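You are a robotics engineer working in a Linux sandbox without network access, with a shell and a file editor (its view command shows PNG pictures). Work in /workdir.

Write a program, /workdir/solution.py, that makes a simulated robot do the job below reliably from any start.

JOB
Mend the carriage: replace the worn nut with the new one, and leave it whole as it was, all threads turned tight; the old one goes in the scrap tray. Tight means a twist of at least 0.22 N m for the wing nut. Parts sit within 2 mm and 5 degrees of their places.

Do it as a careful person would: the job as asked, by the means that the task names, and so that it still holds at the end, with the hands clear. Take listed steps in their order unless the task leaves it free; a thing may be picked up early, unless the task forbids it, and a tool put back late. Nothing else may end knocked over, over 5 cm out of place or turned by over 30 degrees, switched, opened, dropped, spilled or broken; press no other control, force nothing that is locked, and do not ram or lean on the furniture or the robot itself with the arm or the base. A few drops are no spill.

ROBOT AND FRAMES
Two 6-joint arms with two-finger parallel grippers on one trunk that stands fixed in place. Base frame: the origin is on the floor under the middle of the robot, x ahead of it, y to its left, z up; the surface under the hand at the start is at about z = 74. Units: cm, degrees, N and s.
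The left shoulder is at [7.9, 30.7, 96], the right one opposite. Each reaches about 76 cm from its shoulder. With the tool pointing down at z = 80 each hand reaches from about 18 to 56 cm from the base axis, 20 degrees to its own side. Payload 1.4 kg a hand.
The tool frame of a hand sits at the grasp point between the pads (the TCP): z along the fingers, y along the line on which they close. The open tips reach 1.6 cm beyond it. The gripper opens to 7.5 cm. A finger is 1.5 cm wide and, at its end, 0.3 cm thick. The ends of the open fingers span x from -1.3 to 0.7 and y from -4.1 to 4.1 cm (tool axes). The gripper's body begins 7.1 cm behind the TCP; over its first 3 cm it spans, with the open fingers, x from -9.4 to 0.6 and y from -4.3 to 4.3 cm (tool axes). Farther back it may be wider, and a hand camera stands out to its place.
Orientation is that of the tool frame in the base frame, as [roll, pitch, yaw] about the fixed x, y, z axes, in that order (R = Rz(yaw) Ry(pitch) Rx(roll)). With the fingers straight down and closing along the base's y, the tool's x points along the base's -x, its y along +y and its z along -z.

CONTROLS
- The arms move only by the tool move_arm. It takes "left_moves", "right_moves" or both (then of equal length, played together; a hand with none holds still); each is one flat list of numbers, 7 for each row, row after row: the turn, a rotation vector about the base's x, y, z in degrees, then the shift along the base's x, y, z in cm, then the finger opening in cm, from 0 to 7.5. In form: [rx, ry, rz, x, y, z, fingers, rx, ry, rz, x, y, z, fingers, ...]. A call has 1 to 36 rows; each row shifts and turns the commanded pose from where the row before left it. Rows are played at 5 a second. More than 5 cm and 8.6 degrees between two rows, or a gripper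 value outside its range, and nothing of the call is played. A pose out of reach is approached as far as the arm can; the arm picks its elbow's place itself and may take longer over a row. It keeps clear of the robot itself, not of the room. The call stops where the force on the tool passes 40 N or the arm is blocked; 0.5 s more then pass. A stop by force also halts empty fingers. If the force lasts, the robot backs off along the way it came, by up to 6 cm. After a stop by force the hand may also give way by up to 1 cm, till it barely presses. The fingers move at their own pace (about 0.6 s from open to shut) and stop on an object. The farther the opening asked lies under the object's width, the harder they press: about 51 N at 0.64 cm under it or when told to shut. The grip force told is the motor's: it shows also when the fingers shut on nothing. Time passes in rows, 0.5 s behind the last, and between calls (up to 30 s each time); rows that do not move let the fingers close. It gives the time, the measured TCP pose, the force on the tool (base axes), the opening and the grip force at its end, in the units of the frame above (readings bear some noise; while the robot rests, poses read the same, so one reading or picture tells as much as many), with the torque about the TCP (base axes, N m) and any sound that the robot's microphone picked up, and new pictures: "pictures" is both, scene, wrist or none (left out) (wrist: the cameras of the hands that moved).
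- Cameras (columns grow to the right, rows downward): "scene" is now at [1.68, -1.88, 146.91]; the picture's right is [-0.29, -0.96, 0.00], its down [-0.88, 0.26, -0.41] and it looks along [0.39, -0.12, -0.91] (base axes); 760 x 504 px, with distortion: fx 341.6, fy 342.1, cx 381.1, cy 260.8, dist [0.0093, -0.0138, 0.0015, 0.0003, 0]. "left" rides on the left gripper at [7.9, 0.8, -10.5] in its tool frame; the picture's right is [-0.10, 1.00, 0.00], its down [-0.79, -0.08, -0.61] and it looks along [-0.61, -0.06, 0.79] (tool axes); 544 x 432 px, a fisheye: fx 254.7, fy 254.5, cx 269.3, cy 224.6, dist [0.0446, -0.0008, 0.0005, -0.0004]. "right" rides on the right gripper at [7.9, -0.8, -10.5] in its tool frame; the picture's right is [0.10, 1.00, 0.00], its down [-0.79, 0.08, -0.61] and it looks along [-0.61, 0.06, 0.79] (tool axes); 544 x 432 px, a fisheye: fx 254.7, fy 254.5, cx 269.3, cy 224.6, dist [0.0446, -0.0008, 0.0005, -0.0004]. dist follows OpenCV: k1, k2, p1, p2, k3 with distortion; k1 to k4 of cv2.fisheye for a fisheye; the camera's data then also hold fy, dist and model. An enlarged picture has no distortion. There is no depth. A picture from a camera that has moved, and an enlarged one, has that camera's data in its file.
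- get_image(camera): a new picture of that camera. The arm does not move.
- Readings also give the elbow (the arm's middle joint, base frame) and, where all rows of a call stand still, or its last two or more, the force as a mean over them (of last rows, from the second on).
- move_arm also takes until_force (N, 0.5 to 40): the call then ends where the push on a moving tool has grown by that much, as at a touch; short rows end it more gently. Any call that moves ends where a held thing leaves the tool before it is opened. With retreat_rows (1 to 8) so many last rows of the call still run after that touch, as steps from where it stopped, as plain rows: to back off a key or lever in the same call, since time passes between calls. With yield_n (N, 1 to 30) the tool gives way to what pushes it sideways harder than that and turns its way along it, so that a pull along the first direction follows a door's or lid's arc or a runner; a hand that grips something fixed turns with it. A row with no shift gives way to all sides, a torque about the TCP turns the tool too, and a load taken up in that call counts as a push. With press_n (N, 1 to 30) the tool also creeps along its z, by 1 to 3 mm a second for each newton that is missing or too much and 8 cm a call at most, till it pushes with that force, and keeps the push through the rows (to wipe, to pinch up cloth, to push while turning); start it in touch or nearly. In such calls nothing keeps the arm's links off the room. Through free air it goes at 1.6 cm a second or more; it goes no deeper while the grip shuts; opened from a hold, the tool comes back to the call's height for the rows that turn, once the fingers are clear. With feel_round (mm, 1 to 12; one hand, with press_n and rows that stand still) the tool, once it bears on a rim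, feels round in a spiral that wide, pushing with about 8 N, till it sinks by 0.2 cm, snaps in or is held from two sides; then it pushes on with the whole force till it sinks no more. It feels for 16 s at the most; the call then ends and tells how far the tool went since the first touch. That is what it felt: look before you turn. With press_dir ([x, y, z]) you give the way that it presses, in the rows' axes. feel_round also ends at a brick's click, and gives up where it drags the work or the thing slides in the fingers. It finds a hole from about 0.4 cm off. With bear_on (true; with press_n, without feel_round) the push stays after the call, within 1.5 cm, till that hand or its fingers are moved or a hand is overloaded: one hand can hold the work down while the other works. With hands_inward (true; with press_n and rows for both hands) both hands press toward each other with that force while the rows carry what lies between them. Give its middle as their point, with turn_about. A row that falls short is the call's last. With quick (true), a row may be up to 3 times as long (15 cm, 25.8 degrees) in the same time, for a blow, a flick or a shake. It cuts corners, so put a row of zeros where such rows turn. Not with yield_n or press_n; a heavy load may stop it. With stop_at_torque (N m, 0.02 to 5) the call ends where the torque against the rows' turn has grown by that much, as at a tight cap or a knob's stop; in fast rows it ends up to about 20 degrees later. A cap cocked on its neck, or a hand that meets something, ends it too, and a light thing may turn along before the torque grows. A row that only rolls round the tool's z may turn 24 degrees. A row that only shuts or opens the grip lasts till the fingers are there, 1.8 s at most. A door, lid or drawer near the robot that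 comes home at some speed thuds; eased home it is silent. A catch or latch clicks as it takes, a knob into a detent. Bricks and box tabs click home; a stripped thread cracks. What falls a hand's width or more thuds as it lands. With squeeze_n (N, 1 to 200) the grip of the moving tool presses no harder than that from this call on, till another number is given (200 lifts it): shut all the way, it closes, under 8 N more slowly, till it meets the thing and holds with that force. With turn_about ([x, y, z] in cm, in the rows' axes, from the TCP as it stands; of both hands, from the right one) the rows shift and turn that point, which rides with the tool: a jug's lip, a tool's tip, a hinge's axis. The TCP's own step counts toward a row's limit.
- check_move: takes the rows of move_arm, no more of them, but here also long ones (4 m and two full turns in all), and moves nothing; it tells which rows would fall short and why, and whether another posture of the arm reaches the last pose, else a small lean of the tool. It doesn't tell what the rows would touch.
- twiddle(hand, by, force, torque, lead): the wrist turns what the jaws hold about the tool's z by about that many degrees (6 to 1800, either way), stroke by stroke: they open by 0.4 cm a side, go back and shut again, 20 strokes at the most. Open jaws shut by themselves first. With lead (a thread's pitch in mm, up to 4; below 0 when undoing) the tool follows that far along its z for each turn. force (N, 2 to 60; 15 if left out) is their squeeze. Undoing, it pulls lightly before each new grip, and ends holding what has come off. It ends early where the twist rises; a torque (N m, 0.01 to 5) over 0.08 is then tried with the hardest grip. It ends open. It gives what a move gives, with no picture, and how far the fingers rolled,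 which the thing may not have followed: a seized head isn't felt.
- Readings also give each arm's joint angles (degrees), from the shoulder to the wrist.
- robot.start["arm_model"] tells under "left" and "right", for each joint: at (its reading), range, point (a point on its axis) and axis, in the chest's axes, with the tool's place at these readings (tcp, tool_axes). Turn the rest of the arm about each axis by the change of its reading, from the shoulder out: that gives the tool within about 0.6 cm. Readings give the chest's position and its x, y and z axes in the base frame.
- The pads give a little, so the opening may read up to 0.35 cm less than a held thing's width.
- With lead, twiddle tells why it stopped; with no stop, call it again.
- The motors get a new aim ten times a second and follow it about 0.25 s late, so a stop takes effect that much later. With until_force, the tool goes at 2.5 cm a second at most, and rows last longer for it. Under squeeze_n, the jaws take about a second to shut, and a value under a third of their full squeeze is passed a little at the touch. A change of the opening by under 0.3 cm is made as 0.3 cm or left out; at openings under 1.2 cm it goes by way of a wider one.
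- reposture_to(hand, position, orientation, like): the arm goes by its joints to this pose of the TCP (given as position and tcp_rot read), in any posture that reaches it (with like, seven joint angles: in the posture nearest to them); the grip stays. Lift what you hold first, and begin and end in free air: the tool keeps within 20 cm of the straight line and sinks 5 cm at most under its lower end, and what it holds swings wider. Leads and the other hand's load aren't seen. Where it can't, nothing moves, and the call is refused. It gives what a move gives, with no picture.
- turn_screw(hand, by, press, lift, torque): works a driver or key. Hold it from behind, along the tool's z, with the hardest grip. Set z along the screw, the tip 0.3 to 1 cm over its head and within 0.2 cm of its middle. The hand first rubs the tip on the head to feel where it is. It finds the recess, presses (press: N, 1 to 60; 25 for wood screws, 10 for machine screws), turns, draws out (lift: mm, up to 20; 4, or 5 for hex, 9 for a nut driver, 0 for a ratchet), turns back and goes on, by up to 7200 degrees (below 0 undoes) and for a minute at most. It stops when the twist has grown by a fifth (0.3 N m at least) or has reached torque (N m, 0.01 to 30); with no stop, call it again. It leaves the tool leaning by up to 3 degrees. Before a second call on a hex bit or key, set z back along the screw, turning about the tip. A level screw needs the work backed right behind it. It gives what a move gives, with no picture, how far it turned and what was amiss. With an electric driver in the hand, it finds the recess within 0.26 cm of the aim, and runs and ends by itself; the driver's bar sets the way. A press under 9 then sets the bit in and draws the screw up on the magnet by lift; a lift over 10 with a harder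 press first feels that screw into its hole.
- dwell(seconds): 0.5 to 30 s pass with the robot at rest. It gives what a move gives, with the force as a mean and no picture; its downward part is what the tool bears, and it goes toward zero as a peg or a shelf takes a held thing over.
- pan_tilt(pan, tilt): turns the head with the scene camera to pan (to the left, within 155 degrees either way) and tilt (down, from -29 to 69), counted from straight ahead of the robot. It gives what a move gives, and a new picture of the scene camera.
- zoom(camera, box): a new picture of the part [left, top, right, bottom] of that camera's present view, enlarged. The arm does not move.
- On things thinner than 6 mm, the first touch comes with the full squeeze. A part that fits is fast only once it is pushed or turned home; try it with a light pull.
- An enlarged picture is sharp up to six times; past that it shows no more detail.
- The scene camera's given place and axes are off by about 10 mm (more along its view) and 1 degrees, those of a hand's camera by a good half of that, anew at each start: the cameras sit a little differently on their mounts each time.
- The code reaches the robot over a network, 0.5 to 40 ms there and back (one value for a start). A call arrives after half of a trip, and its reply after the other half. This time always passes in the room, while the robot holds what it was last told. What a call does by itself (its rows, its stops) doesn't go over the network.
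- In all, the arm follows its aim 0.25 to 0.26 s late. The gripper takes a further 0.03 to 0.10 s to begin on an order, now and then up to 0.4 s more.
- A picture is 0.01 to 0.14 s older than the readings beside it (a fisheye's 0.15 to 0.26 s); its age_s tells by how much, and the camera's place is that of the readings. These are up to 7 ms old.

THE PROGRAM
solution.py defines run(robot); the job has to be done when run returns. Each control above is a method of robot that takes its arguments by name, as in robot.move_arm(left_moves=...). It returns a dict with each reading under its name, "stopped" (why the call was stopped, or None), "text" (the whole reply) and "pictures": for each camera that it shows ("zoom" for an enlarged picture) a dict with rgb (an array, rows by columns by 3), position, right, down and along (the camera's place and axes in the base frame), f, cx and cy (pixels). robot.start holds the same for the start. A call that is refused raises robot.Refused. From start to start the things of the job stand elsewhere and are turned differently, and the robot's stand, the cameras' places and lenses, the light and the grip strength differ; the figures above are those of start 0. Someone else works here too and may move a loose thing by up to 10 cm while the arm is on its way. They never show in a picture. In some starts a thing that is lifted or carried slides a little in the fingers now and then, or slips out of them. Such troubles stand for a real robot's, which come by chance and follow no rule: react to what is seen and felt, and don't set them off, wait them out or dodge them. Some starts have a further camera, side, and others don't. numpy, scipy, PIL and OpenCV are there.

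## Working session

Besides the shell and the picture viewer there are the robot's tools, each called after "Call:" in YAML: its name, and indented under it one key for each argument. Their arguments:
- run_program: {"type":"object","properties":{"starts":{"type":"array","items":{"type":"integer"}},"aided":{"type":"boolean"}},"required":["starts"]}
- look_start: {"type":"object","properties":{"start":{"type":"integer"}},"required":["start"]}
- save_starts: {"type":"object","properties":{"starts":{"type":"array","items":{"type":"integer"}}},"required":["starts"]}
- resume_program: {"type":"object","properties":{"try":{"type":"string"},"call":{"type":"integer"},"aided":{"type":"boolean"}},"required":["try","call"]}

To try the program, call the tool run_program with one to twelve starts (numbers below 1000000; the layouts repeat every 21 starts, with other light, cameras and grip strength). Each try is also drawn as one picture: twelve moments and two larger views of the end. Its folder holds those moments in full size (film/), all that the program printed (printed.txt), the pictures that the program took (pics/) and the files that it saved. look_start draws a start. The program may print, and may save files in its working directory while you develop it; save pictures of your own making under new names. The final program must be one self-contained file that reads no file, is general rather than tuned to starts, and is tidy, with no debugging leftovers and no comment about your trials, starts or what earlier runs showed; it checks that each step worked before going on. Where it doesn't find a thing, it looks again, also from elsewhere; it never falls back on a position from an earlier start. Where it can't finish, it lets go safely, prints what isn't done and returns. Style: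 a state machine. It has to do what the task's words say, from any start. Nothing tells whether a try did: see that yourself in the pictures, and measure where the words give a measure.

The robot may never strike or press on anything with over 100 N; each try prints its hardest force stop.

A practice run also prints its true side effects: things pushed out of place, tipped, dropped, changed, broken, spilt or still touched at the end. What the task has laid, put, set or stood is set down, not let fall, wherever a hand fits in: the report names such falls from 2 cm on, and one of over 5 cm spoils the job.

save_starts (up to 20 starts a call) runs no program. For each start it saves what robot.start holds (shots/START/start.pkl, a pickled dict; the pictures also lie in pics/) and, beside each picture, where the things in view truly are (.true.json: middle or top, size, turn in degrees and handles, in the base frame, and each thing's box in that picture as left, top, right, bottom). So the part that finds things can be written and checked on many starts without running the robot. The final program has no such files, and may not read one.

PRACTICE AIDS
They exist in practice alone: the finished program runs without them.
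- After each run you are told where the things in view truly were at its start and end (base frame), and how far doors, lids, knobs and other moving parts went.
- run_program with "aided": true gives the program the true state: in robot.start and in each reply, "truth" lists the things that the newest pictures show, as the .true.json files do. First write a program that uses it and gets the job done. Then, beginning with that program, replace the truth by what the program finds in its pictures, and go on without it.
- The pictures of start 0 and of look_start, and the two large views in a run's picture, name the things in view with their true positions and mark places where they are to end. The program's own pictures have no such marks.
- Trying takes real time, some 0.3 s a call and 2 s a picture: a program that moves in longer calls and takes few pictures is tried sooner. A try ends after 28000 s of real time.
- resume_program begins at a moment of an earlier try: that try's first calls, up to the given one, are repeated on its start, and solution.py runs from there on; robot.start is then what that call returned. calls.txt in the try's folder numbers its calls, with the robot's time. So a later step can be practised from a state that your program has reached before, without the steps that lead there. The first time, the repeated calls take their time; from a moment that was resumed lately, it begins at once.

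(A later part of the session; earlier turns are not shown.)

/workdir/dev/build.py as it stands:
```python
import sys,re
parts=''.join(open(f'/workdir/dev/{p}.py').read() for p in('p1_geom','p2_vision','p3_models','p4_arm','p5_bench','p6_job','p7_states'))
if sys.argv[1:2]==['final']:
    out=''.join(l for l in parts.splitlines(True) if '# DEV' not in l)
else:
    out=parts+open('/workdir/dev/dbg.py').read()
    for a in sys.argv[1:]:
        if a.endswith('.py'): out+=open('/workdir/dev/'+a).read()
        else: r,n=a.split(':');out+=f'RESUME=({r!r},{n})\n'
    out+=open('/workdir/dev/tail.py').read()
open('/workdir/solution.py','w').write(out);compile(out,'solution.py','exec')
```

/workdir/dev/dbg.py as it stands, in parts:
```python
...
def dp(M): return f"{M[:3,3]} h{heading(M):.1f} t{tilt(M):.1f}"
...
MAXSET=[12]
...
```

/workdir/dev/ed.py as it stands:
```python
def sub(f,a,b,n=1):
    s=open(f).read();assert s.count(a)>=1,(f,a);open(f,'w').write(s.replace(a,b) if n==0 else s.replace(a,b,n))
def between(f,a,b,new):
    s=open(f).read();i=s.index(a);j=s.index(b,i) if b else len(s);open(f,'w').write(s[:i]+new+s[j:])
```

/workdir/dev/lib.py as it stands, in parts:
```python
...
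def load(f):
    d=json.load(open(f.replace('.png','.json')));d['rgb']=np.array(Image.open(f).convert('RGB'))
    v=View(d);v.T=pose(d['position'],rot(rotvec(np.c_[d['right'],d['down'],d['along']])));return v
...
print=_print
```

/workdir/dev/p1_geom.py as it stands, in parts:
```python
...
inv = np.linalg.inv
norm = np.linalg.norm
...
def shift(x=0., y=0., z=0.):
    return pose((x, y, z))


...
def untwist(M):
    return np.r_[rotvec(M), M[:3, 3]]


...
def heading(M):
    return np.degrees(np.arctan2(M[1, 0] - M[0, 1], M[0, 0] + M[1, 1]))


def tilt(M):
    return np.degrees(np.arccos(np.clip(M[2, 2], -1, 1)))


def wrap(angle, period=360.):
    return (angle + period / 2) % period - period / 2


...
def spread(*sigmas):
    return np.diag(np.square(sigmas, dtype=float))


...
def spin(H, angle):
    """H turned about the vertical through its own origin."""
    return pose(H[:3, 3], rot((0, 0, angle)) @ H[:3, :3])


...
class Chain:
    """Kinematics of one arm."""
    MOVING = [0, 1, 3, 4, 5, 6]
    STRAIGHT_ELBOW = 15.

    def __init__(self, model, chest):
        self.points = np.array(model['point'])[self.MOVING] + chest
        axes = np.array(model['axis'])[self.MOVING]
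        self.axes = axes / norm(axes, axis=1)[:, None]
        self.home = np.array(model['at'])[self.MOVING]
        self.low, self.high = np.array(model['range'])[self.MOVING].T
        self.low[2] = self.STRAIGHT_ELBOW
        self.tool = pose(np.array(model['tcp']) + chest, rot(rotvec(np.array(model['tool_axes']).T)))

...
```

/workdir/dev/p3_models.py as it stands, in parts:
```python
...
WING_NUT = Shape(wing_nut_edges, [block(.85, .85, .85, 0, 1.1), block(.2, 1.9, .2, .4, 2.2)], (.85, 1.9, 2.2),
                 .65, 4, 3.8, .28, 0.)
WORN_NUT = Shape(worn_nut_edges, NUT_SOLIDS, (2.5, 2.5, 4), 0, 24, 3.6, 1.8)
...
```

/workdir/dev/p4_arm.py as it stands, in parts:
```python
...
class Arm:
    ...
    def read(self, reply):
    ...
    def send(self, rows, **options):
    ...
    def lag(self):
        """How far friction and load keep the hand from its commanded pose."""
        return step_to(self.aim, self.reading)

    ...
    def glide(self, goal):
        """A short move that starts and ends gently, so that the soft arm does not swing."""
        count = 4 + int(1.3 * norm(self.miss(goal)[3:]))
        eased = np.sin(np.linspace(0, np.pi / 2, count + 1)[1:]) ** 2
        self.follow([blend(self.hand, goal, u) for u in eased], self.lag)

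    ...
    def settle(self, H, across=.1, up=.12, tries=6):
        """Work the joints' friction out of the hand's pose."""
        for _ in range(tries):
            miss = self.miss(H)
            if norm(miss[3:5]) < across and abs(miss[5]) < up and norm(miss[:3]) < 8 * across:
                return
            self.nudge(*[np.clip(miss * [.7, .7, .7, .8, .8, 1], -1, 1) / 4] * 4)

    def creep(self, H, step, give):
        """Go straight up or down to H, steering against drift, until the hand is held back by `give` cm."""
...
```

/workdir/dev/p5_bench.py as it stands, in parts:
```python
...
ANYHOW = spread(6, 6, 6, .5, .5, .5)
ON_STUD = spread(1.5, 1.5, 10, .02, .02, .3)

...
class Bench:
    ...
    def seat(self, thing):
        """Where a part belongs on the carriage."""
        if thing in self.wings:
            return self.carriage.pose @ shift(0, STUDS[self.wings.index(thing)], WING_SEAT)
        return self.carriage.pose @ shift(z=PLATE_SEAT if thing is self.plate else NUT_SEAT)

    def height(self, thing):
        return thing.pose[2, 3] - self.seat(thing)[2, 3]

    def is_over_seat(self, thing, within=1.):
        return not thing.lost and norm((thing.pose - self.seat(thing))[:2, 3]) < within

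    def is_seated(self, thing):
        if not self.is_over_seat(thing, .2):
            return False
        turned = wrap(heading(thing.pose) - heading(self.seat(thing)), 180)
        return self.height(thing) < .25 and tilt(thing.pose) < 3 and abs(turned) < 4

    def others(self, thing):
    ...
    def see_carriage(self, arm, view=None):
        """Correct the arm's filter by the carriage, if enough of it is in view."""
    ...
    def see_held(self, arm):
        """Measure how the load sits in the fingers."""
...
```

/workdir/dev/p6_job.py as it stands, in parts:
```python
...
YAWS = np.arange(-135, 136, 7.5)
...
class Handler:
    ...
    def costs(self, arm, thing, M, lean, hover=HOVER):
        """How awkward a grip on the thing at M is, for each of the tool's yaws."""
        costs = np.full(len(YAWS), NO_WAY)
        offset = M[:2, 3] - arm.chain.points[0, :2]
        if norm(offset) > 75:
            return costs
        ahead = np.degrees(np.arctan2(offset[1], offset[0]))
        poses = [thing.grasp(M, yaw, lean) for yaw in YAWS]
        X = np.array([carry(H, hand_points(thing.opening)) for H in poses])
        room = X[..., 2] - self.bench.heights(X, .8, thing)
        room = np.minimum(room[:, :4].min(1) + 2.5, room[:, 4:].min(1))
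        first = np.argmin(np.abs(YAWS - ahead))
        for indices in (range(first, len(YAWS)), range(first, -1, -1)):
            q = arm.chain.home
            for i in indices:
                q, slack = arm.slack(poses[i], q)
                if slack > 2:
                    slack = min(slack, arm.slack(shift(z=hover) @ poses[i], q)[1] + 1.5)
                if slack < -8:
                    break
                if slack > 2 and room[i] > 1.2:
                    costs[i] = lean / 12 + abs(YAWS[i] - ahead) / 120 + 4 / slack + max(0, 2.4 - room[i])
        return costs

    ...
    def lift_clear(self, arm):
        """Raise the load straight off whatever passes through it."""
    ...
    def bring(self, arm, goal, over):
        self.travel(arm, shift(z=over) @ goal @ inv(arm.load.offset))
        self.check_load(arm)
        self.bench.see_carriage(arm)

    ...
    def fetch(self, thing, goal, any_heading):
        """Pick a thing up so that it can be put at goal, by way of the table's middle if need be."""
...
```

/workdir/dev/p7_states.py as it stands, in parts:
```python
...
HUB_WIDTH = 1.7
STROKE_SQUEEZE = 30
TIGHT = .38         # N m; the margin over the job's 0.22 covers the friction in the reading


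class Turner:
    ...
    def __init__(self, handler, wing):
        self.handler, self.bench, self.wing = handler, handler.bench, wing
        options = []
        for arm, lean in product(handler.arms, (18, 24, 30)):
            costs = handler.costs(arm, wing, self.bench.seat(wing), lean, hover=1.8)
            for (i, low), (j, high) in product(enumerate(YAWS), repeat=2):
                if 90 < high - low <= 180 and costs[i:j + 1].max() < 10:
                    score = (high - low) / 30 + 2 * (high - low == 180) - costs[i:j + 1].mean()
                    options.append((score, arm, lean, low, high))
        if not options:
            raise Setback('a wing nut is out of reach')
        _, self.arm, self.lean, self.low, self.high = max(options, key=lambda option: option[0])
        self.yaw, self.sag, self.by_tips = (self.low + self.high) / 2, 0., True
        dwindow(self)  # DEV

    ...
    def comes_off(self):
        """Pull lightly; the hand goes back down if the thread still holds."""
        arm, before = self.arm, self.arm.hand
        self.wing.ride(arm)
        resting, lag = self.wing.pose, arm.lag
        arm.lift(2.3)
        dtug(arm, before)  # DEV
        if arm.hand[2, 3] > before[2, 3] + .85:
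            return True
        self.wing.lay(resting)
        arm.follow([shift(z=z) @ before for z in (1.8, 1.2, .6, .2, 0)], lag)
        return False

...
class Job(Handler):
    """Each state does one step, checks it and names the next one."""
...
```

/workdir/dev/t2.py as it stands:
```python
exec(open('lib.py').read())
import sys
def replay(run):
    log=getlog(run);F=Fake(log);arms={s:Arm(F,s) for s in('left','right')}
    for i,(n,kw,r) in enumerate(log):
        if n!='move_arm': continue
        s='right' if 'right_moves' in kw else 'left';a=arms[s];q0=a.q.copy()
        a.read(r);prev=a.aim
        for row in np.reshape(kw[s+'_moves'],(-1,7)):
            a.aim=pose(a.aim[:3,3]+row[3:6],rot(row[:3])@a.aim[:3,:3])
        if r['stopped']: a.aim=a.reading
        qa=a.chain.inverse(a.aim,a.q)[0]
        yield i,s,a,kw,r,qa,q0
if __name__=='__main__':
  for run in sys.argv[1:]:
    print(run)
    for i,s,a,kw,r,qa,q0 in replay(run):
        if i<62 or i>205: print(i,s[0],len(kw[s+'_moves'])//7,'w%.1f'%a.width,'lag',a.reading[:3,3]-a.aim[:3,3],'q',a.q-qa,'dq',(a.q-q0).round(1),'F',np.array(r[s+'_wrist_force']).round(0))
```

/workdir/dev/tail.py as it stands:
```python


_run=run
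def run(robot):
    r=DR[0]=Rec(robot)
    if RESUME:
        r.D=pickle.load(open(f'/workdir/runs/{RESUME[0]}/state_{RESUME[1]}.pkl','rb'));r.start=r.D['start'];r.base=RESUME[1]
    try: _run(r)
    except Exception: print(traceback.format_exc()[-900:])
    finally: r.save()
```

View /workdir/pics/m.png

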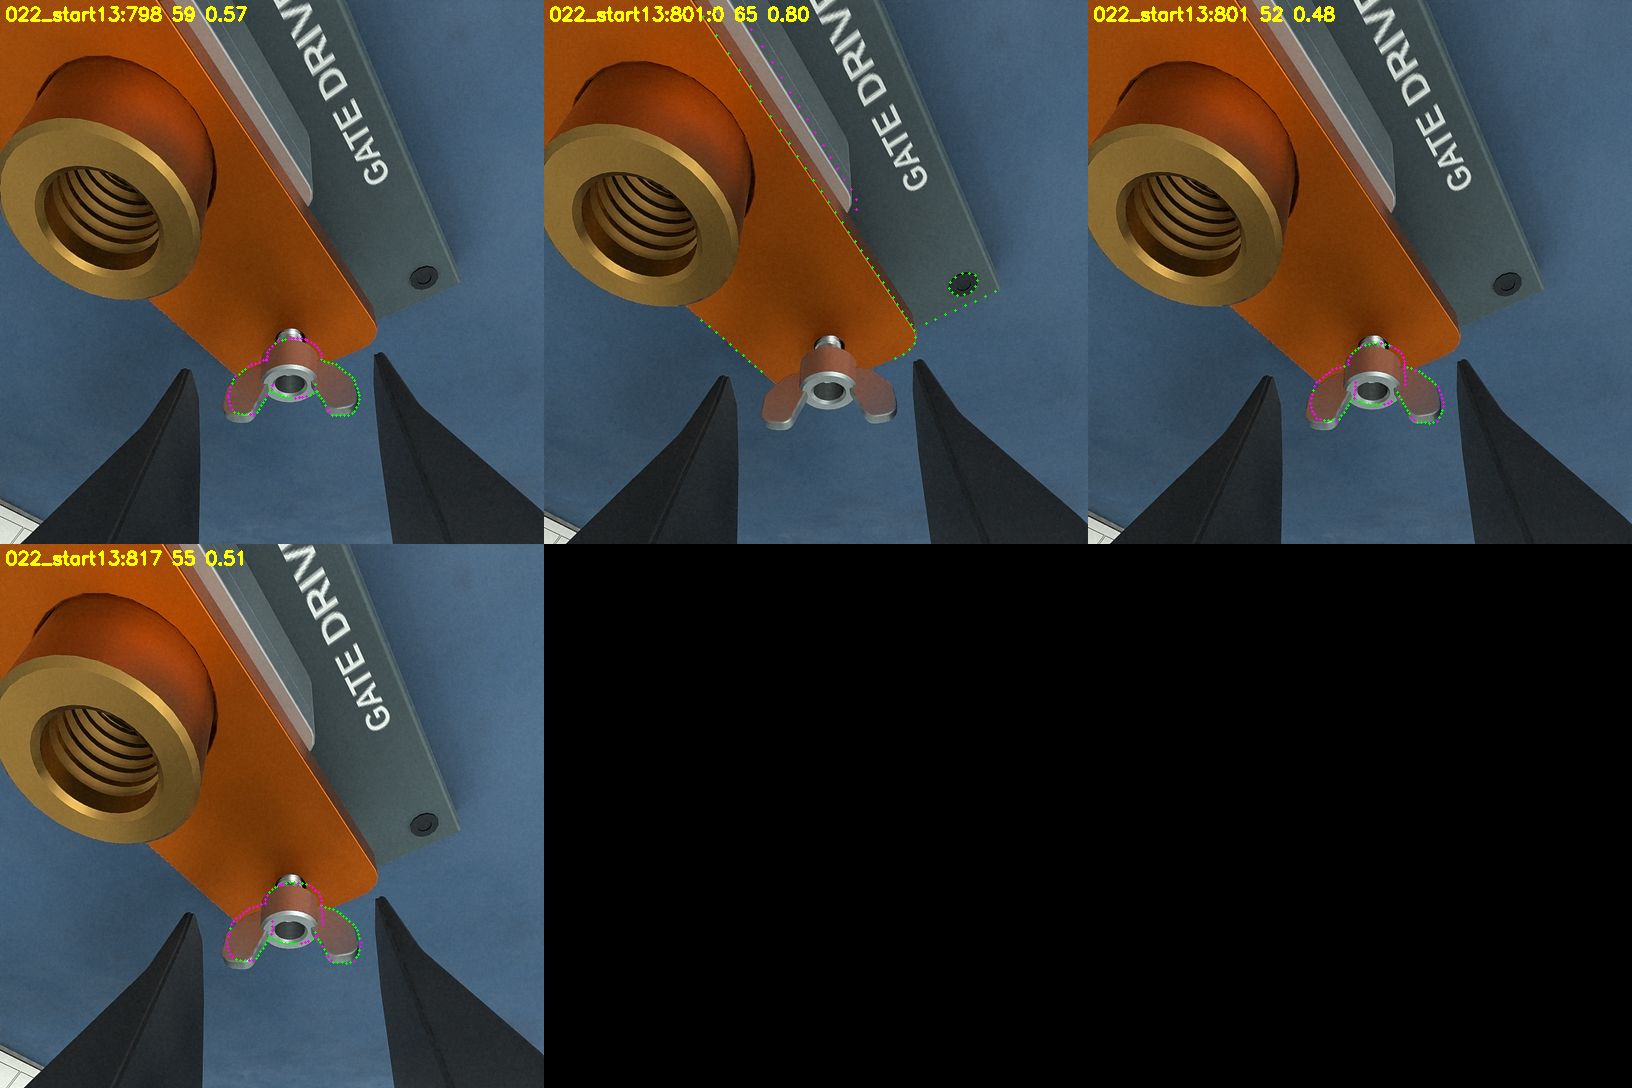

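```bash
cd /workdir/dev; cat t4.py | head -30; grep -n "keeper plate" ../runs/022_start13/detail.txt | tail -8; cat > q1.py <<'E'
exec(open('lib.py').read())
import sys
for run in ['022_start13','022_start0','022_start15','022_start25','022_start6','022_start9']:
    log=pickle.load(open(f'/workdir/runs/{run}/log.pkl','rb'));S=pickle.load(open(f'/workdir/runs/{run}/sights.pkl','rb'))
    print(run,dp(S[-1]['bare']) if not isinstance(S[-1]['bare'],bool) else None)
    last=None
    for n,(name,kw,r) in enumerate(log):
        T={t['name']:t for t in r.get('truth') or [] if 'centre' in t}
        p=[t for k,t in T.items() if 'plate' in k]
        if p and n>500:
            k=(tuple(p[0]['centre']),p[0]['yaw'])
            if k!=last: print('  ',n,k);last=k
E
python3 q1.py | grep -v "^$" | awk '/start/{print; next}{a[NR]=$0; print}' | tail -80
```

```text
# t4.py RUN:n[:k] ...  redo sightings offline with the current code and show overlays
exec(open('lib.py').read())
import sys
LOGS={}
def rebuild(run,n,k=-1):
    if run not in LOGS: LOGS[run]=(getlog(run),pickle.load(open(f'/workdir/runs/{run}/sights.pkl','rb')))
    log,S=LOGS[run];s=[s for s in S if s['n']==n][k]
    a=Arm(Fake(log),s['side']);a.hand,a.mount,a.width=s['hand'],s['mount'],s['width']
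    b=Bench();setshape(b,s['bare'])
    for t,p in zip(b.things,s['poses']):
        if p is not None: t.lay(p)
    t=b.things[s['thing']]
    if s['held']: t.holder,t.offset,a.load=a,inv(a.hand)@t.rest,t
    v=View(pic(log[n][2]['pictures']['zoom']));a.zoom=lambda *x:v
    return b,a,t,s,v,log
LAST=[None]
def dsight(bench,arm,thing,guesses,offsets,doubt,view,best): LAST[0]=best
def label(im,text): cv2.putText(im,text,(5,20),0,.6,(255,255,0),2);return im
if __name__=='__main__':
    ims=[]
    for arg in sys.argv[1:]:
        run,*n=arg.split(':');b,a,t,s,v,log=rebuild(run,*map(int,n))
        b.sight(a,t,s['guesses'],s['offsets'],s['doubt'],v);m=LAST[0]
        ims.append(label(overlay(m) if hasattr(m,'debug') else v.rgb.astype(np.uint8),f'{arg} {m and m.count} {m and m.share:.2f}'))
    sheet(ims,3)
195:  [497] l keeper plate 133 0.98 [-11.06  -0.29   0.01] h0.1 t0.4  [([37.4, 1.7, 74.4], -90.0, 0)]
196:  [504] l keeper plate 88 0.98 [-11.19  -0.22   1.05] h0.1 t0.7 held, slid [-0.19  0.49  0.14 -0.02  0.08 -0.  ] [([37.3, 1.8, 75.4], -90.0, 0)]
197:  [509] l keeper plate 88 0.98 [ 0.07 -0.21  9.26] h0.1 t0.7 held, slid [ 0.02  0.13 -0.01 -0.    0.   -0.  ] [([48.6, 1.8, 83.7], -90.0, 1)]
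198:  [512] l keeper plate 88 0.98 [-0.07  0.06  7.43] h0.0 t0.5 held, slid [ 0.   -0.03 -0.   -0.   -0.   -0.  ] [([48.4, 2.0, 81.8], -90.0, 0)]
199:  [520] l keeper plate 88 0.98 [0.1  0.03 7.69] h-0.2 t0.4 held, slid [ 0.01 -0.04 -0.    0.    0.    0.  ] [([48.6, 2.0, 82.0], -90.0, 1)]
200:  [539] l keeper plate 83 0.98 [ 0.   -0.11  4.03] h-0.0 t0.5 held, slid [-0.3   0.   -0.03 -0.   -0.01 -0.01] [([48.5, 1.9, 78.4], -90.0, 1)]
201:  [539] INSERT keeper plate [-0.33 -0.42 -0.03  0.   -0.11  0.03] lag [0.02 0.07 1.83] F [0.6, -1.9, 2.6] [([48.5, 1.9, 78.4], -90.0, 1)]
202:  [543] l keeper plate 126 0.98 [-0.01 -0.11  3.99] h-0.1 t0.3  [([48.5, 1.9, 78.4], -90.0, 0)]
022_start13 [-0.01 -0.11  4.  ] h-0.1 t0.0
   501 ((37.1, 2.0, 74.7), -90.0)
   502 ((37.1, 1.9, 74.8), -90.0)
   503 ((37.3, 1.8, 75.4), -90.0)
   505 ((37.2, 1.8, 76.6), -90.0)
   506 ((48.5, 1.8, 83.7), -90.0)
   507 ((48.6, 1.8, 83.7), -90.0)
   510 ((48.4, 2.0, 81.8), -90.0)
   513 ((48.6, 2.1, 82.1), -90.0)
   514 ((48.7, 2.0, 82.1), -90.0)
   515 ((48.5, 2.1, 81.6), -90.0)
   516 ((48.4, 2.1, 81.7), -90.0)
   517 ((48.6, 2.0, 82.3), -90.0)
   518 ((48.6, 2.0, 82.0), -90.0)
   521 ((48.5, 2.1, 81.7), -90.0)
   522 ((48.6, 2.0, 81.5), -90.0)
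   523 ((48.5, 1.9, 81.1), -90.0)
   524 ((48.5, 1.9, 80.7), -90.0)
   525 ((48.5, 1.9, 80.4), -90.0)
   526 ((48.5, 1.9, 80.2), -90.0)
   527 ((48.5, 1.9, 80.0), -90.0)
   528 ((48.5, 1.9, 79.7), -90.0)
   529 ((48.5, 1.9, 79.5), -90.0)
   530 ((48.5, 1.9, 79.1), -90.0)
   531 ((48.5, 1.9, 78.8), -90.0)
   532 ((48.5, 2.0, 78.6), -90.0)
   533 ((48.5, 1.9, 78.5), -90.0)
   534 ((48.5, 1.9, 78.4), -90.0)
   652 ((48.4, 1.9, 78.4), -90.0)
   703 ((48.4, 2.0, 78.4), -90.0)
022_start0 [0.04 0.04 4.  ] h-0.1 t0.0
   501 ((48.6, -8.0, 78.4), -90.0)
   503 ((48.5, -8.0, 78.4), -90.0)
   522 ((48.6, -8.0, 78.4), -90.0)
022_start15 [ 0.06 -0.04  4.  ] h-0.1 t0.0
   501 ((53.6, 7.0, 78.4), -90.0)
   653 ((53.6, 7.1, 78.4), -90.0)
   678 ((53.5, 7.1, 78.4), -90.0)
   693 ((53.5, 7.1, 78.4), -91.0)
   698 ((53.5, 7.1, 78.4), -90.0)
   736 ((53.6, 7.1, 78.4), -90.0)
022_start25 [-0.1 -0.   4. ] h0.1 t0.0
   501 ((48.4, 12.1, 78.4), -90.0)
   543 ((48.4, 12.0, 78.4), -90.0)
022_start6 [ 0.02 -0.09  4.  ] h-0.0 t0.0
   501 ((48.5, 12.0, 78.4), -90.0)
   554 ((48.5, 12.1, 78.4), -91.0)
   566 ((48.5, 11.9, 78.4), -91.0)
   568 ((48.5, 11.9, 78.4), -90.0)
   576 ((48.5, 12.0, 78.4), -91.0)
022_start9 [ 0.01 -0.12  4.  ] h-0.1 t0.0
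   501 ((53.5, 17.0, 78.4), -90.0)
   531 ((53.5, 17.0, 78.4), -91.0)
   548 ((53.5, 17.0, 78.4), -90.0)
   557 ((53.4, 17.1, 78.4), -90.0)
   571 ((53.5, 17.1, 78.4), -90.0)
```

```bash
cd /workdir/dev; cp -r . /tmp/dev_bak_022 2>/dev/null; mkdir -p bak/022; cp p?_*.py dbg.py bak/022/; cat t6.py t7.py t3.py; grep -h "WINDOW\|PLAN" ../runs/022_start15/detail.txt ../runs/022_start0/detail.txt; grep -n "tug\|met something" ../runs/022_start1/detail.txt | head -20
```

```text
exec(open('t2.py').read().split("if __name__")[0].replace("if r['stopped']: a.aim","if r['stopped'] or 'out of reach' in r['text']: a.aim"))
run,a0,a1=sys.argv[1],int(sys.argv[2]),int(sys.argv[3])
for i,s,a,kw,r,qa,q0 in replay(run):
    if a0<=i<a1: print(i,s[0],len(kw[s+'_moves'])//7,'w%.1f'%a.width,'lag',a.reading[:3,3]-a.aim[:3,3],'qlag',(a.q-qa).round(1),'q',a.q.round(1),'read',np.array(r[s+'_joint angles'])[[1,3,4]],'F',np.array(r[s+'_wrist_force']).round(0),(r['stopped'] or '')[:20],'OOR'*('out of reach' in r['text']))
exec(open('lib.py').read())
F=Fake(getlog('022_start2'));arms=[Arm(F,s) for s in('left','right')]
c=arms[0].chain;u,v=c.points[2]-c.points[1],c.points[3]-c.points[2];bend=np.degrees(np.arccos(u@v/norm(u)/norm(v)));print('straight',c.home[2]-bend)
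w=Thing('w',WING_NUT)
for a in arms: a.chain.low[2]=15
for p in((53.5,.6),(53.5,5.6),(53.5,10.6),(48.5,-1.6),(48.5,3.4),(48.5,5.6),(48.5,-9.4)):
  for lean in (18,24,30,36):
    out=[]
    for a in arms:
      el=[]
      ys=np.arange(-135,136,2.5)
      for y in ys:
        H=w.grasp(shift(*p,79.3),y,lean);q,m=a.joints_for(H,a.chain.home)
        ok=m<.02 and min(np.delete(q-a.chain.low,2).min(),(a.chain.high-q).min())>2
        el.append(q[2] if ok else 0)
      el=np.array(el)
      out.append(a.side[0]+' '+' '.join(f'{t}:{ys[el>t].min():.0f}..{ys[el>t].max():.0f}({np.ptp(ys[el>t]):.0f})' if (el>t).any() else '-' for t in(17,32,40)))
    print(p,lean,' | '.join(out))
import pickle,sys,numpy as np
np.set_printoptions(precision=2,suppress=True,linewidth=200)
log=pickle.load(open(f'/workdir/runs/{sys.argv[1]}/log.pkl','rb'))
a,b=(int(sys.argv[2]),int(sys.argv[3])) if len(sys.argv)>2 else (1,len(log))
for i,(n,kw,r) in list(enumerate(log))[a:b]:
    s='right' if 'right_moves' in kw else 'left'
    if n=='move_arm':
        M=np.reshape(kw[s+'_moves'],(-1,7))
        print(i,r['time_s'],s[0],len(M),M[:,:6].sum(0),M[-1,6],'->',r[s+'_position'],r[s+'_tcp_rot'],'w',r[s+'_grip_width'],r[s+'_gripper_force'],'F',r[s+'_wrist_force'],'T',r[s+'_torque'][2],r['stopped'] or '',[l for l in r['text'].split('\n') if 'ound' in l or 'eard' in l])
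    else: print(i,n)
WINDOW left 24 -90.0 22.5
WINDOW left 18 -112.5 67.5
PLAN worn nut (5.41, 'right', 30, 38, '[ 55.05 -30.63  74.4 ] h-40.2 t0.0')
PLAN new nut (3.9, 'left', 18, 22, '[53.65  6.75 77.2 ] h-2.7 t0.0')
PLAN keeper plate (4.27, 'left', 18, -93, '[53.65  6.75 78.  ] h-2.7 t0.0')
PLAN wing nut (4.25, 'left', 24, -37, '[53.35  0.35 79.5 ] h142.5 t0.0')
WINDOW right 24 -22.5 82.5
PLAN wing nut (2.38, 'left', 12, -29, '[53.95 13.14 79.5 ] h165.0 t0.0')
WINDOW left 18 -112.5 67.5
WINDOW right 18 -67.5 112.5
WINDOW right 18 -52.5 127.5
PLAN worn nut (2.46, 'right', 12, 30, '[ 49.58 -43.18  74.4 ] h-46.0 t0.0')
PLAN new nut (6.49, 'right', 36, 30, '[47.43 -6.2  77.2 ] h-1.0 t0.0')
PLAN keeper plate (3.28, 'right', 12, 89, '[47.43 -6.2  78.  ] h-1.0 t0.0')
PLAN wing nut (2.27, 'right', 12, 15, '[ 47.32 -12.59  79.5 ] h-165.0 t0.0')
WINDOW right 18 -67.5 112.5
PLAN wing nut (3.48, 'right', 18, 44, '[47.54  0.2  79.5 ] h-142.5 t0.0')
PLAN wing nut (3.49, 'right', 18, 44, '[47.54  0.2  79.5 ] h-142.5 t0.0')
PLAN wing nut (3.85, 'right', 18, 44, '[47.54  0.2  79.5 ] h37.5 t0.0')
PLAN wing nut (4.16, 'right', 18, 44, '[47.54  0.2  79.5 ] h37.5 t0.0')
WINDOW right 18 -52.5 127.5
38:    [95] tug 0.08 F [-5.1, -2.2, -7.2]
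41:    [102] tug 0.08 F [-6.4, -0.2, -7.0]
44:    [110] tug 0.09 F [-5.3, -0.8, -8.2]
47:    [118] tug 1.82 F [-4.3, -1.2, -0.5]
76:    [201] tug 0.73 F [4.4, 4.0, -6.4]
80:    [210] tug 0.74 F [6.9, 4.2, -6.1]
84:    [218] tug 0.43 F [5.2, 2.7, -2.7]
88:    [228] tug 1.48 F [2.6, 2.1, -0.9]
92:take_off_wing_nuts: the wing nut met something on its way down
103:    raise Setback(f'the {thing.name} met something on its way down')
104:<run_path>.Setback: the wing nut met something on its way down
111:take_off_wing_nuts: the wing nut met something on its way down
123:    raise Setback(f'the {thing.name} met something on its way down')
124:<run_path>.Setback: the wing nut met something on its way down
131:take_off_wing_nuts: the wing nut met something on its way down
143:    raise Setback(f'the {thing.name} met something on its way down')
144:<run_path>.Setback: the wing nut met something on its way down
151:take_off_wing_nuts: the wing nut met something on its way down
163:    raise Setback(f'the {thing.name} met something on its way down')
164:<run_path>.Setback: the wing nut met something on its way down
```

```bash
cd /workdir/dev; sed -n 70,103p ../runs/022_start1/detail.txt | cut -c1-220; python3 t3.py 022_start1 216 245 | cut -c1-220; python3 t7.py
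```

```text
    grip yaw -53 tips w 3.7 h 0.403 sag 0.07 t 322.4
  [191] r wing nut 99 0.96 [-0.    6.4   5.27] h125.9 t0.5  [([48.5, -1.6, 80.4], -144.0, 0)]
    grip yaw -53 tips w 3.7 h 0.467 sag 0.17 t 335.2
  [197] r carriage 121 0.97 off [-0.25 -0.34  0.05 -0.22 -0.14 -0.37]
  [197] r wing nut 95 0.95 [-0.01  6.39  5.36] h125.9 t0.7  [([48.5, -1.6, 80.4], 36.0, 0)]
    grip yaw -53 tips w 3.67 h 0.556 sag -0.04 t 348.0
    [201] tug 0.73 F [4.4, 4.0, -6.4]
  [205] r carriage 138 0.92 off [ 0.05 -0.62  0.09  0.23  0.13  0.13]
  [205] r wing nut 99 0.97 [0.   6.41 5.42] h125.5 t0.6  [([48.5, -1.6, 80.5], -144.0, 0)]
    grip yaw -53 tips w 3.72 h 0.619 sag 0.12 t 365.8
    [210] tug 0.74 F [6.9, 4.2, -6.1]
  [214] r carriage 124 1.00 off [-0.36 -0.05  0.08 -0.14 -0.19 -0.34]
  [214] r wing nut 98 0.96 [-0.    6.4   5.48] h125.7 t0.4  [([48.5, -1.6, 80.6], 36.0, 0)]
    grip yaw -53 tips w 3.7 h 0.683 sag 0.02 t 382.1
    [218] tug 0.43 F [5.2, 2.7, -2.7]
  [222] r carriage 120 0.97 off [-0.4   0.05  0.11 -0.31 -0.21 -0.36]
  [222] r wing nut 100 0.98 [-0.01  6.4   5.54] h126.3 t0.6  [([48.5, -1.6, 80.6], -144.0, 0)]
    grip yaw -52 tips w 3.65 h 0.741 sag 0.10 t 400.9
    [228] tug 1.48 F [2.6, 2.1, -0.9]
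  [230] r wing nut 70 0.91 [-0.49  5.93  7.6 ] h-54.1 t2.1 held, slid [0.08 0.96 0.21 0.1  0.   0.45] [([47.5, -2.3, 82.4], 36.0, 2)]
  [232] r wing nut 63 0.83 [-11.15   6.43   2.12] h-135.6 t1.1 held, slid [-0.06 -0.2   0.87 -0.04  0.   -0.03] [([37.4, -1.7, 77.0], -47.0, 0)]
  [236] r wing nut 72 0.92 [-11.47   6.13   0.79] h-138.1 t0.7 held, slid [ 0.36 -0.14 -1.6   0.05 -0.    0.04] [([37.2, -1.9, 75.7], -48.0, 2)]
take_off_wing_nuts: the wing nut met something on its way down
Traceback (most recent call last):
  File "solution.py", line 1515, in run
    state = getattr(job, state)()
  File "solution.py", line 1425, in take_off_wing_nuts
    self.set_aside(turner.arm)
    ~~~~~~~~~~~~~~^^^^^^^^^^^^
  File "solution.py", line 1235, in set_aside
    return self.set_down(arm, goal)
           ~~~~~~~~~~~~~^^^^^^^^^^^
  File "solution.py", line 1187, in set_down
    raise Setback(f'the {thing.name} met something on its way down')
216 382.1 r 1 [0. 0. 0. 0. 0. 0.] 0.0 -> [48.57, -1.46, 81.22] [-178.1, 19.1, 126.6] w 3.7 27.4 F [1.4, 1.8, 1.0] T 0.02  []
217 387.5 r 24 [  4.95   7.38 179.96   0.45  -0.89  -0.4 ] 0.0 -> [48.8, -2.28, 80.87] [177.5, 17.8, -54.7] w 3.7 27.1 F [4.0, 1.6, 2.0] T -0.06  []
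218 389.2 r 6 [ 0.11 -0.19 -0.04 -0.06 -0.03  2.28] 0.0 -> [49.13, -2.03, 81.3] [177.8, 17.8, -54.3] w 3.7 26.9 F [5.2, 2.7, -2.7] T -0.02  []
219 390.8 r 5 [-0.11  0.19  0.04  0.06  0.03 -2.28] 0.0 -> [49.09, -2.11, 81.11] [178.4, 17.7, -54.1] w 3.7 26.8 F [-6.0, -4.2, 1.2] T -0.08  []
220 391.7 r 1 [0. 0. 0. 0. 0. 0.] 5.4 -> [48.97, -2.14, 81.04] [178.2, 17.6, -54.1] w 5.42 0.2 F [-0.6, -0.6, 0.5] T 0.01  []
221 395.1 r 14 [  -3.94   -6.6  -180.25   -0.31    0.69    0.74] 5.4 -> [48.48, -1.86, 81.41] [-177.8, 19.0, 126.7] w 5.42 0.1 F [3.8, 1.2, -0.6] T 0.04  []
222 zoom
223 396.9 r 4 [-0.43  0.54  0.57 -0.31  0.11 -0.46] 5.4 -> [48.19, -1.88, 80.73] [-176.9, 19.0, 127.4] w 5.42 0.0 F [-5.2, -3.4, 0.6] T -0.02  []
224 398.2 r 4 [-0.07  0.05  0.28 -0.08  0.13  0.23] 5.4 -> [48.19, -1.64, 81.2] [-177.0, 19.2, 127.8] w 5.42 0.1 F [2.9, 1.2, 0.1] T -0.04  []
225 399.6 r 4 [ 0.01  0.19 -0.02 -0.07 -0.06 -0.23] 5.4 -> [48.08, -1.66, 80.9] [-176.8, 19.2, 127.9] w 5.42 0.0 F [-0.8, -0.6, 0.0] T 0.02  []
226 400.9 r 1 [0. 0. 0. 0. 0. 0.] 0.0 -> [48.46, -1.42, 80.75] [-177.7, 19.2, 127.3] w 3.65 27.3 F [-1.1, -1.4, 0.0] T 0.05  []
227 406.4 r 24 [  5.94   7.36 179.32   0.61  -0.89  -0.18] 0.0 -> [48.83, -2.34, 81.0] [177.7, 17.3, -54.4] w 3.65 27.7 F [6.6, 3.7, 2.0] T -0.01  []
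228 408.1 r 6 [ 0.06 -0.11 -0.02 -0.04 -0.02  2.29] 0.0 -> [48.53, -2.61, 82.51] [176.4, 17.4, -54.8] w 3.65 26.8 F [2.6, 2.1, -0.9] T -0.02  []
229 408.9 r 1 [0. 0. 0. 0. 0. 0.] 0.0 -> [48.34, -2.7, 82.58] [176.0, 17.4, -54.9] w 3.63 49.8 F [0.9, 0.8, -0.3] T -0.03  []
230 zoom
231 412.5 r 14 [ -1.98  -3.79 -82.57 -11.39   0.24  -5.8 ] 0.0 -> [37.25, -2.28, 77.0] [-179.4, 15.7, -136.2] w 3.63 50.0 F [1.0, -0.3, -0.4] T 0.06  []
232 zoom
233 414.4 r 6 [-1.03  0.48 -0.83 -0.33 -0.2  -1.8 ] 0.0 -> [36.99, -2.53, 75.68] [-178.6, 15.0, -136.9] w 3.63 49.9 F [-0.9, -1.6, 1.6] T 0.01  []
234 415.6 r 3 [ 0.01  0.31  0.05 -0.04  0.03 -0.4 ] 0.0 -> [37.0, -2.53, 75.67] [-178.6, 14.6, -136.9] w 3.63 49.7 F [-1.4, -1.9, 2.1] T 0.01  []
235 416.7 r 3 [ 0.17  0.13  0.05 -0.05  0.03 -0.4 ] 0.0 -> [36.98, -2.51, 75.66] [-178.6, 14.6, -136.9] w 3.63 50.1 F [-0.2, -0.8, 5.9] T 0.03  []
236 zoom
237 zoom
238 417.9 r 3 [ 0.   0.   0.  -0.  -0.   0.6] 0.0 -> [36.97, -2.5, 75.68] [-178.7, 14.5, -136.9] w 3.63 50.2 F [0.2, -1.1, 1.4] T 0.01  []
239 419.1 r 3 [-0.   -0.08 -0.02  0.   -0.01  0.58] 0.0 -> [36.97, -2.65, 75.71] [-178.7, 14.5, -137.0] w 3.63 49.5 F [2.3, 3.1, -1.6] T -0.02  []
240 420.2 r 3 [-0.   -0.08  0.05  0.    0.08  0.55] 0.0 -> [36.73, -2.66, 75.89] [-178.7, 14.0, -136.9] w 3.63 49.6 F [-0.3, 0.0, -2.0] T 0.0  []
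241 421.3 r 3 [ 0.21 -0.3  -0.02  0.15  0.09  0.4 ] 0.0 -> [36.85, -2.43, 76.36] [-178.6, 14.4, -136.7] w 3.63 49.7 F [4.0, 1.8, -2.2] T 0.05  []
242 zoom
243 422.9 r 4 [ 0.   -0.    0.   -0.   -0.    0.44] 0.0 -> [36.82, -2.49, 76.78] [-178.6, 14.4, -136.7] w 3.63 50.0 F [-0.4, 0.3, -0.9] T 0.0  []
244 424.0 r 3 [ 0.5  -0.04  0.77  0.12  0.01  0.01] 0.0 -> [36.93, -2.39, 76.86] [-179.1, 14.9, -136.0] w 3.63 49.8 F [0.6, -0.4, -1.4] T -0.02  []
straight 13.744306963600451
(53.5, 0.6) 18 l 17:-62..-2(60) - - | r - - -
(53.5, 0.6) 24 l 17:-90..25(115) 32:-82..20(102) 40:-75..12(88) | r 17:-18..85(102) 32:-12..78(90) 40:-2..68(70)
(53.5, 0.6) 30 l 17:-98..35(132) 32:-95..30(125) 40:-90..25(115) | r 17:-30..95(125) 32:-25..90(115) 40:-20..85(105)
(53.5, 0.6) 36 l 17:-102..38(140) 32:-98..35(132) 40:-95..32(128) | r 17:-35..100(135) 32:-30..98(128) 40:-28..92(120)
(53.5, 5.6) 18 l 17:-105..50(155) 32:-92..40(132) 40:-82..28(110) | r - - -
(53.5, 5.6) 24 l 17:-108..52(160) 32:-102..48(150) 40:-95..40(135) | r - - -
(53.5, 5.6) 30 l 17:-108..55(162) 32:-105..50(155) 40:-100..45(145) | r 17:-5..78(82) 32:2..72(70) 40:10..65(55)
(53.5, 5.6) 36 l 17:-108..55(162) 32:-105..50(155) 40:-102..48(150) | r 17:-15..90(105) 32:-12..85(98) 40:-8..82(90)
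(53.5, 10.6) 18 l 17:-128..82(210) 32:-120..78(198) 40:-110..65(175) | r - - -
(53.5, 10.6) 24 l 17:-118..75(192) 32:-115..70(185) 40:-110..65(175) | r - - -
(53.5, 10.6) 30 l 17:-115..70(185) 32:-112..68(180) 40:-108..62(170) | r - - -
(53.5, 10.6) 36 l 17:-112..68(180) 32:-110..65(175) 40:-108..62(170) | r 17:8..72(65) 32:15..68(52) 40:22..60(38)
(48.5, -1.6) 18 l 17:-120..48(168) 32:-110..38(148) 40:-98..25(122) | r 17:-72..135(208) 32:-68..135(202) 40:-58..125(182)
(48.5, -1.6) 24 l 17:-120..48(168) 32:-115..42(158) 40:-110..35(145) | r 17:-62..130(192) 32:-60..128(188) 40:-55..122(178)
(48.5, -1.6) 30 l 17:-120..48(168) 32:-118..42(160) 40:-112..40(152) | r 17:-60..128(188) 32:-58..125(182) 40:-52..120(172)
(48.5, -1.6) 36 l 17:-120..48(168) 32:-118..42(160) 40:-112..40(152) | r 17:-55..122(178) 32:-55..122(178) 40:-52..120(172)
(48.5, 3.4) 18 l 17:-135..80(215) 32:-135..80(215) 40:-135..75(210) | r 17:-28..105(132) 32:-18..92(110) 40:-2..80(82)
(48.5, 3.4) 24 l 17:-135..72(208) 32:-135..70(205) 40:-130..65(195) | r 17:-38..112(150) 32:-30..108(138) 40:-25..100(125)
(48.5, 3.4) 30 l 17:-130..65(195) 32:-130..65(195) 40:-125..60(185) | r 17:-40..115(155) 32:-35..112(148) 40:-30..108(138)
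(48.5, 3.4) 36 l 17:-125..60(185) 32:-125..60(185) 40:-122..58(180) | r 17:-40..115(155) 32:-38..112(150) 40:-32..110(142)
(48.5, 5.6) 18 l 17:-135..82(218) 32:-135..82(218) 40:-135..82(218) | r 17:0..80(80) 32:18..62(45) -
(48.5, 5.6) 24 l 17:-135..80(215) 32:-135..80(215) 40:-135..78(212) | r 17:-22..102(125) 32:-15..95(110) 40:-8..88(95)
(48.5, 5.6) 30 l 17:-132..72(205) 32:-132..72(205) 40:-130..70(200) | r 17:-30..108(138) 32:-25..105(130) 40:-20..100(120)
(48.5, 5.6) 36 l 17:-128..68(195) 32:-128..68(195) 40:-125..65(190) | r 17:-32..112(145) 32:-30..108(138) 40:-25..105(130)
(48.5, -9.4) 18 l - - - | r 17:-88..135(222) 32:-88..135(222) 40:-88..135(222)
(48.5, -9.4) 24 l 17:-78..-10(68) 32:-65..-20(45) - | r 17:-82..135(218) 32:-82..135(218) 40:-82..135(218)
(48.5, -9.4) 30 l 17:-95..10(105) 32:-90..5(95) 40:-85..0(85) | r 17:-80..132(212) 32:-80..132(212) 40:-80..132(212)
(48.5, -9.4) 36 l 17:-102..18(120) 32:-100..15(115) 40:-95..10(105) | r 17:-78..128(205) 32:-78..128(205) 40:-78..128(205)
```

```bash
cd /workdir/dev; cat > q2.py <<'E'
exec(open('ed.py').read())
sub('p1_geom.py',"    STRAIGHT_ELBOW = 15.\n","    LEAST_BEND = 14.    # of the elbow; a straighter arm shakes and misreads forces\n")
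sub('p1_geom.py',"        self.low[2] = self.STRAIGHT_ELBOW\n","""        upper, lower = np.diff(self.points[1:4], axis=0)
        self.low[2] = self.home[2] - np.degrees(np.arccos(upper @ lower / norm(upper) / norm(lower))) + self.LEAST_BEND
""")
sub('p6_job.py',"+ 4 / slack +","+ 8 / slack +")
sub('p3_models.py',"3.8, .28, 0.)","3.8, .65, 0.)")
sub('p5_bench.py',"ON_STUD = spread(1.5, 1.5, 10, .02, .02, .3)","ON_STUD = spread(1.5, 1.5, 10, .05, .05, .3)")
sub('p5_bench.py',"""        turned = wrap(heading(thing.pose) - heading(self.seat(thing)), 180)
        return self.height(thing) < .25 and tilt(thing.pose) < 3 and abs(turned) < 4
""","""        return self.height(thing) < .25 and tilt(thing.pose) < 3
""")
sub('p5_bench.py',"""        if not self.is_over_seat(thing, .2):
            return False
        return self.height""","""        return self.is_over_seat(thing, .25) and self.height""")
sub('p7_states.py',"before[2, 3] + .85","before[2, 3] + 1.05")
between('p7_states.py',"        for arm, lean in product(handler.arms, (18, 24, 30)):","        if not options:","""        for arm, lean in product(handler.arms, (18, 24, 30, 36)):
            costs = handler.costs(arm, wing, self.bench.seat(wing), lean, hover=1.8)
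            for (i, low), (j, high) in product(enumerate(YAWS), repeat=2):
                if high - low in WINDOWS and costs[i:j + 1].max() < 10:
                    score = WINDOWS[high - low] - costs[i:j + 1].mean() - costs[i:j + 1].max() / 2
                    options.append((score, arm, lean, low, high))
""")
sub('p7_states.py',"STROKE_SQUEEZE = 30\n","STROKE_SQUEEZE = 30\nWINDOWS = {97.5: 0, 105: .4, 180: 2.5}      # spans of yaw for quarter or half turns, and their worth\n")
E
cat ed.py; python3 q2.py; grep -n "def is_seated" -A3 p5_bench.py; grep -n "options = \[\]" -A12 p7_states.py; ls ../runs/022_start13/ ../runs/022_start25 | grep state; grep STATE ../runs/022_start13/detail.txt ../runs/022_start25/detail.txt
```

```text
def sub(f,a,b,n=1):
    s=open(f).read();assert s.count(a)>=1,(f,a);open(f,'w').write(s.replace(a,b) if n==0 else s.replace(a,b,n))
def between(f,a,b,new):
    s=open(f).read();i=s.index(a);j=s.index(b,i) if b else len(s);open(f,'w').write(s[:i]+new+s[j:])
102:    def is_seated(self, thing):
103-        return self.is_over_seat(thing, .25) and self.height(thing) < .25 and tilt(thing.pose) < 3
104-
105-    def others(self, thing):
17:        options = []
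18-        for arm, lean in product(handler.arms, (18, 24, 30, 36)):
19-            costs = handler.costs(arm, wing, self.bench.seat(wing), lean, hover=1.8)
20-            for (i, low), (j, high) in product(enumerate(YAWS), repeat=2):
21-                if high - low in WINDOWS and costs[i:j + 1].max() < 10:
22-                    score = WINDOWS[high - low] - costs[i:j + 1].mean() - costs[i:j + 1].max() / 2
23-                    options.append((score, arm, lean, low, high))
24-        if not options:
25-            raise Setback('a wing nut is out of reach')
26-        _, self.arm, self.lean, self.low, self.high = max(options, key=lambda option: option[0])
27-        self.yaw, self.sag, self.by_tips = (self.low + self.high) / 2, 0., True
28-        dwindow(self)  # DEV
29-
state_0.pkl
state_242.pkl
state_277.pkl
state_284.pkl
state_29.pkl
state_313.pkl
state_444.pkl
state_489.pkl
state_543.pkl
state_586.pkl
state_778.pkl
state_809.pkl
state_0.pkl
state_233.pkl
state_265.pkl
state_300.pkl
state_31.pkl
state_382.pkl
state_429.pkl
state_474.pkl
state_642.pkl
state_756.pkl
../runs/022_start13/detail.txt:STATE survey call 0 t 0.0 cpu 1
../runs/022_start13/detail.txt:STATE take_off_wing_nuts call 29 t 21.1 cpu 6
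../runs/022_start13/detail.txt:STATE take_off_plate call 242 t 421.2 cpu 18
../runs/022_start13/detail.txt:STATE scrap_worn_nut call 277 t 459.5 cpu 19
../runs/022_start13/detail.txt:STATE scrap_worn_nut call 284 t 473.2 cpu 19
../runs/022_start13/detail.txt:STATE seat_new_nut call 313 t 506.6 cpu 21
../runs/022_start13/detail.txt:STATE seat_new_nut call 444 t 639.1 cpu 25
../runs/022_start13/detail.txt:STATE put_on_plate call 489 t 680.0 cpu 28
../runs/022_start13/detail.txt:STATE put_on_wing_nuts call 543 t 734.0 cpu 29
../runs/022_start13/detail.txt:STATE put_on_wing_nuts call 586 t 780.5 cpu 31
../runs/022_start13/detail.txt:STATE put_on_wing_nuts call 778 t 1035.9 cpu 38
../runs/022_start13/detail.txt:STATE put_on_wing_nuts call 809 t 1073.7 cpu 41
../runs/022_start13/detail.txt:STATE put_on_wing_nuts call 809 t 1073.7 cpu 41
../runs/022_start25/detail.txt:STATE survey call 0 t 0.0 cpu 1
../runs/022_start25/detail.txt:STATE take_off_wing_nuts call 31 t 21.2 cpu 7
../runs/022_start25/detail.txt:STATE take_off_plate call 233 t 402.6 cpu 19
../runs/022_start25/detail.txt:STATE scrap_worn_nut call 265 t 437.8 cpu 20
../runs/022_start25/detail.txt:STATE seat_new_nut call 300 t 484.9 cpu 23
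../runs/022_start25/detail.txt:STATE put_on_plate call 382 t 564.4 cpu 25
../runs/022_start25/detail.txt:STATE put_on_wing_nuts call 429 t 608.5 cpu 27
../runs/022_start25/detail.txt:STATE put_on_wing_nuts call 474 t 653.1 cpu 29
../runs/022_start25/detail.txt:STATE put_on_wing_nuts call 642 t 889.1 cpu 36
../runs/022_start25/detail.txt:STATE clear_hands call 756 t 1073.8 cpu 42
```

```bash
cd /workdir/dev; cat > x3.py <<'E'
MAXSET[0]=2
def _exp(self):
    bench=self.bench;thing=bench.new
    plan=self.fetch(thing,bench.seat(thing),False);arm,goal=plan.arm,plan.goal
    entry=self.entry(thing)
    def hand_for(height):
        bench.see_carriage(arm);bench.see_held(arm)
        return shift(z=height) @ goal @ inv(thing.offset)
    self.bring(arm,goal,entry+1.5)
    for k,(dx,dy,da) in enumerate([(.2,0,0),(-.2,0,0),(0,.25,0),(0,-.25,0),(.25,.25,3),(-.25,.25,-3),(.3,-.2,0),(-.15,-.15,6)]):
        off=lambda H: shift(dx,dy)@spin(H,da)
        arm.glide(off(hand_for(entry+.6)));arm.settle(off(hand_for(entry+.45)),.07,.3,3)
        arm.creep(off(hand_for(-.15)),.3,.5);hand_for(0)
        print('TRY',k,untwist(inv(goal)@thing.pose),'lag',arm.lag[3:])
        if bench.height(thing)>.3:
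            t0=DR[0].t;o=thing.offset
            try: arm.send([np.r_[np.zeros(6),0]]*3,press_n=[6,10][k%2],feel_round=5,press_dir=[0,0,-1])
            except Setback as e: print(e)
            log(arm.reply['text']);arm.aim=arm.reading
            hand_for(0);print('   ->',untwist(inv(goal)@thing.pose),round(DR[0].t-t0,1),'slid',untwist(inv(o)@thing.offset))
        self.lift_clear(arm)
    return 'done'
Job.seat_new_nut=_exp
E
python3 build.py x3.py 022_start13:313
```

```text
(no output)
```

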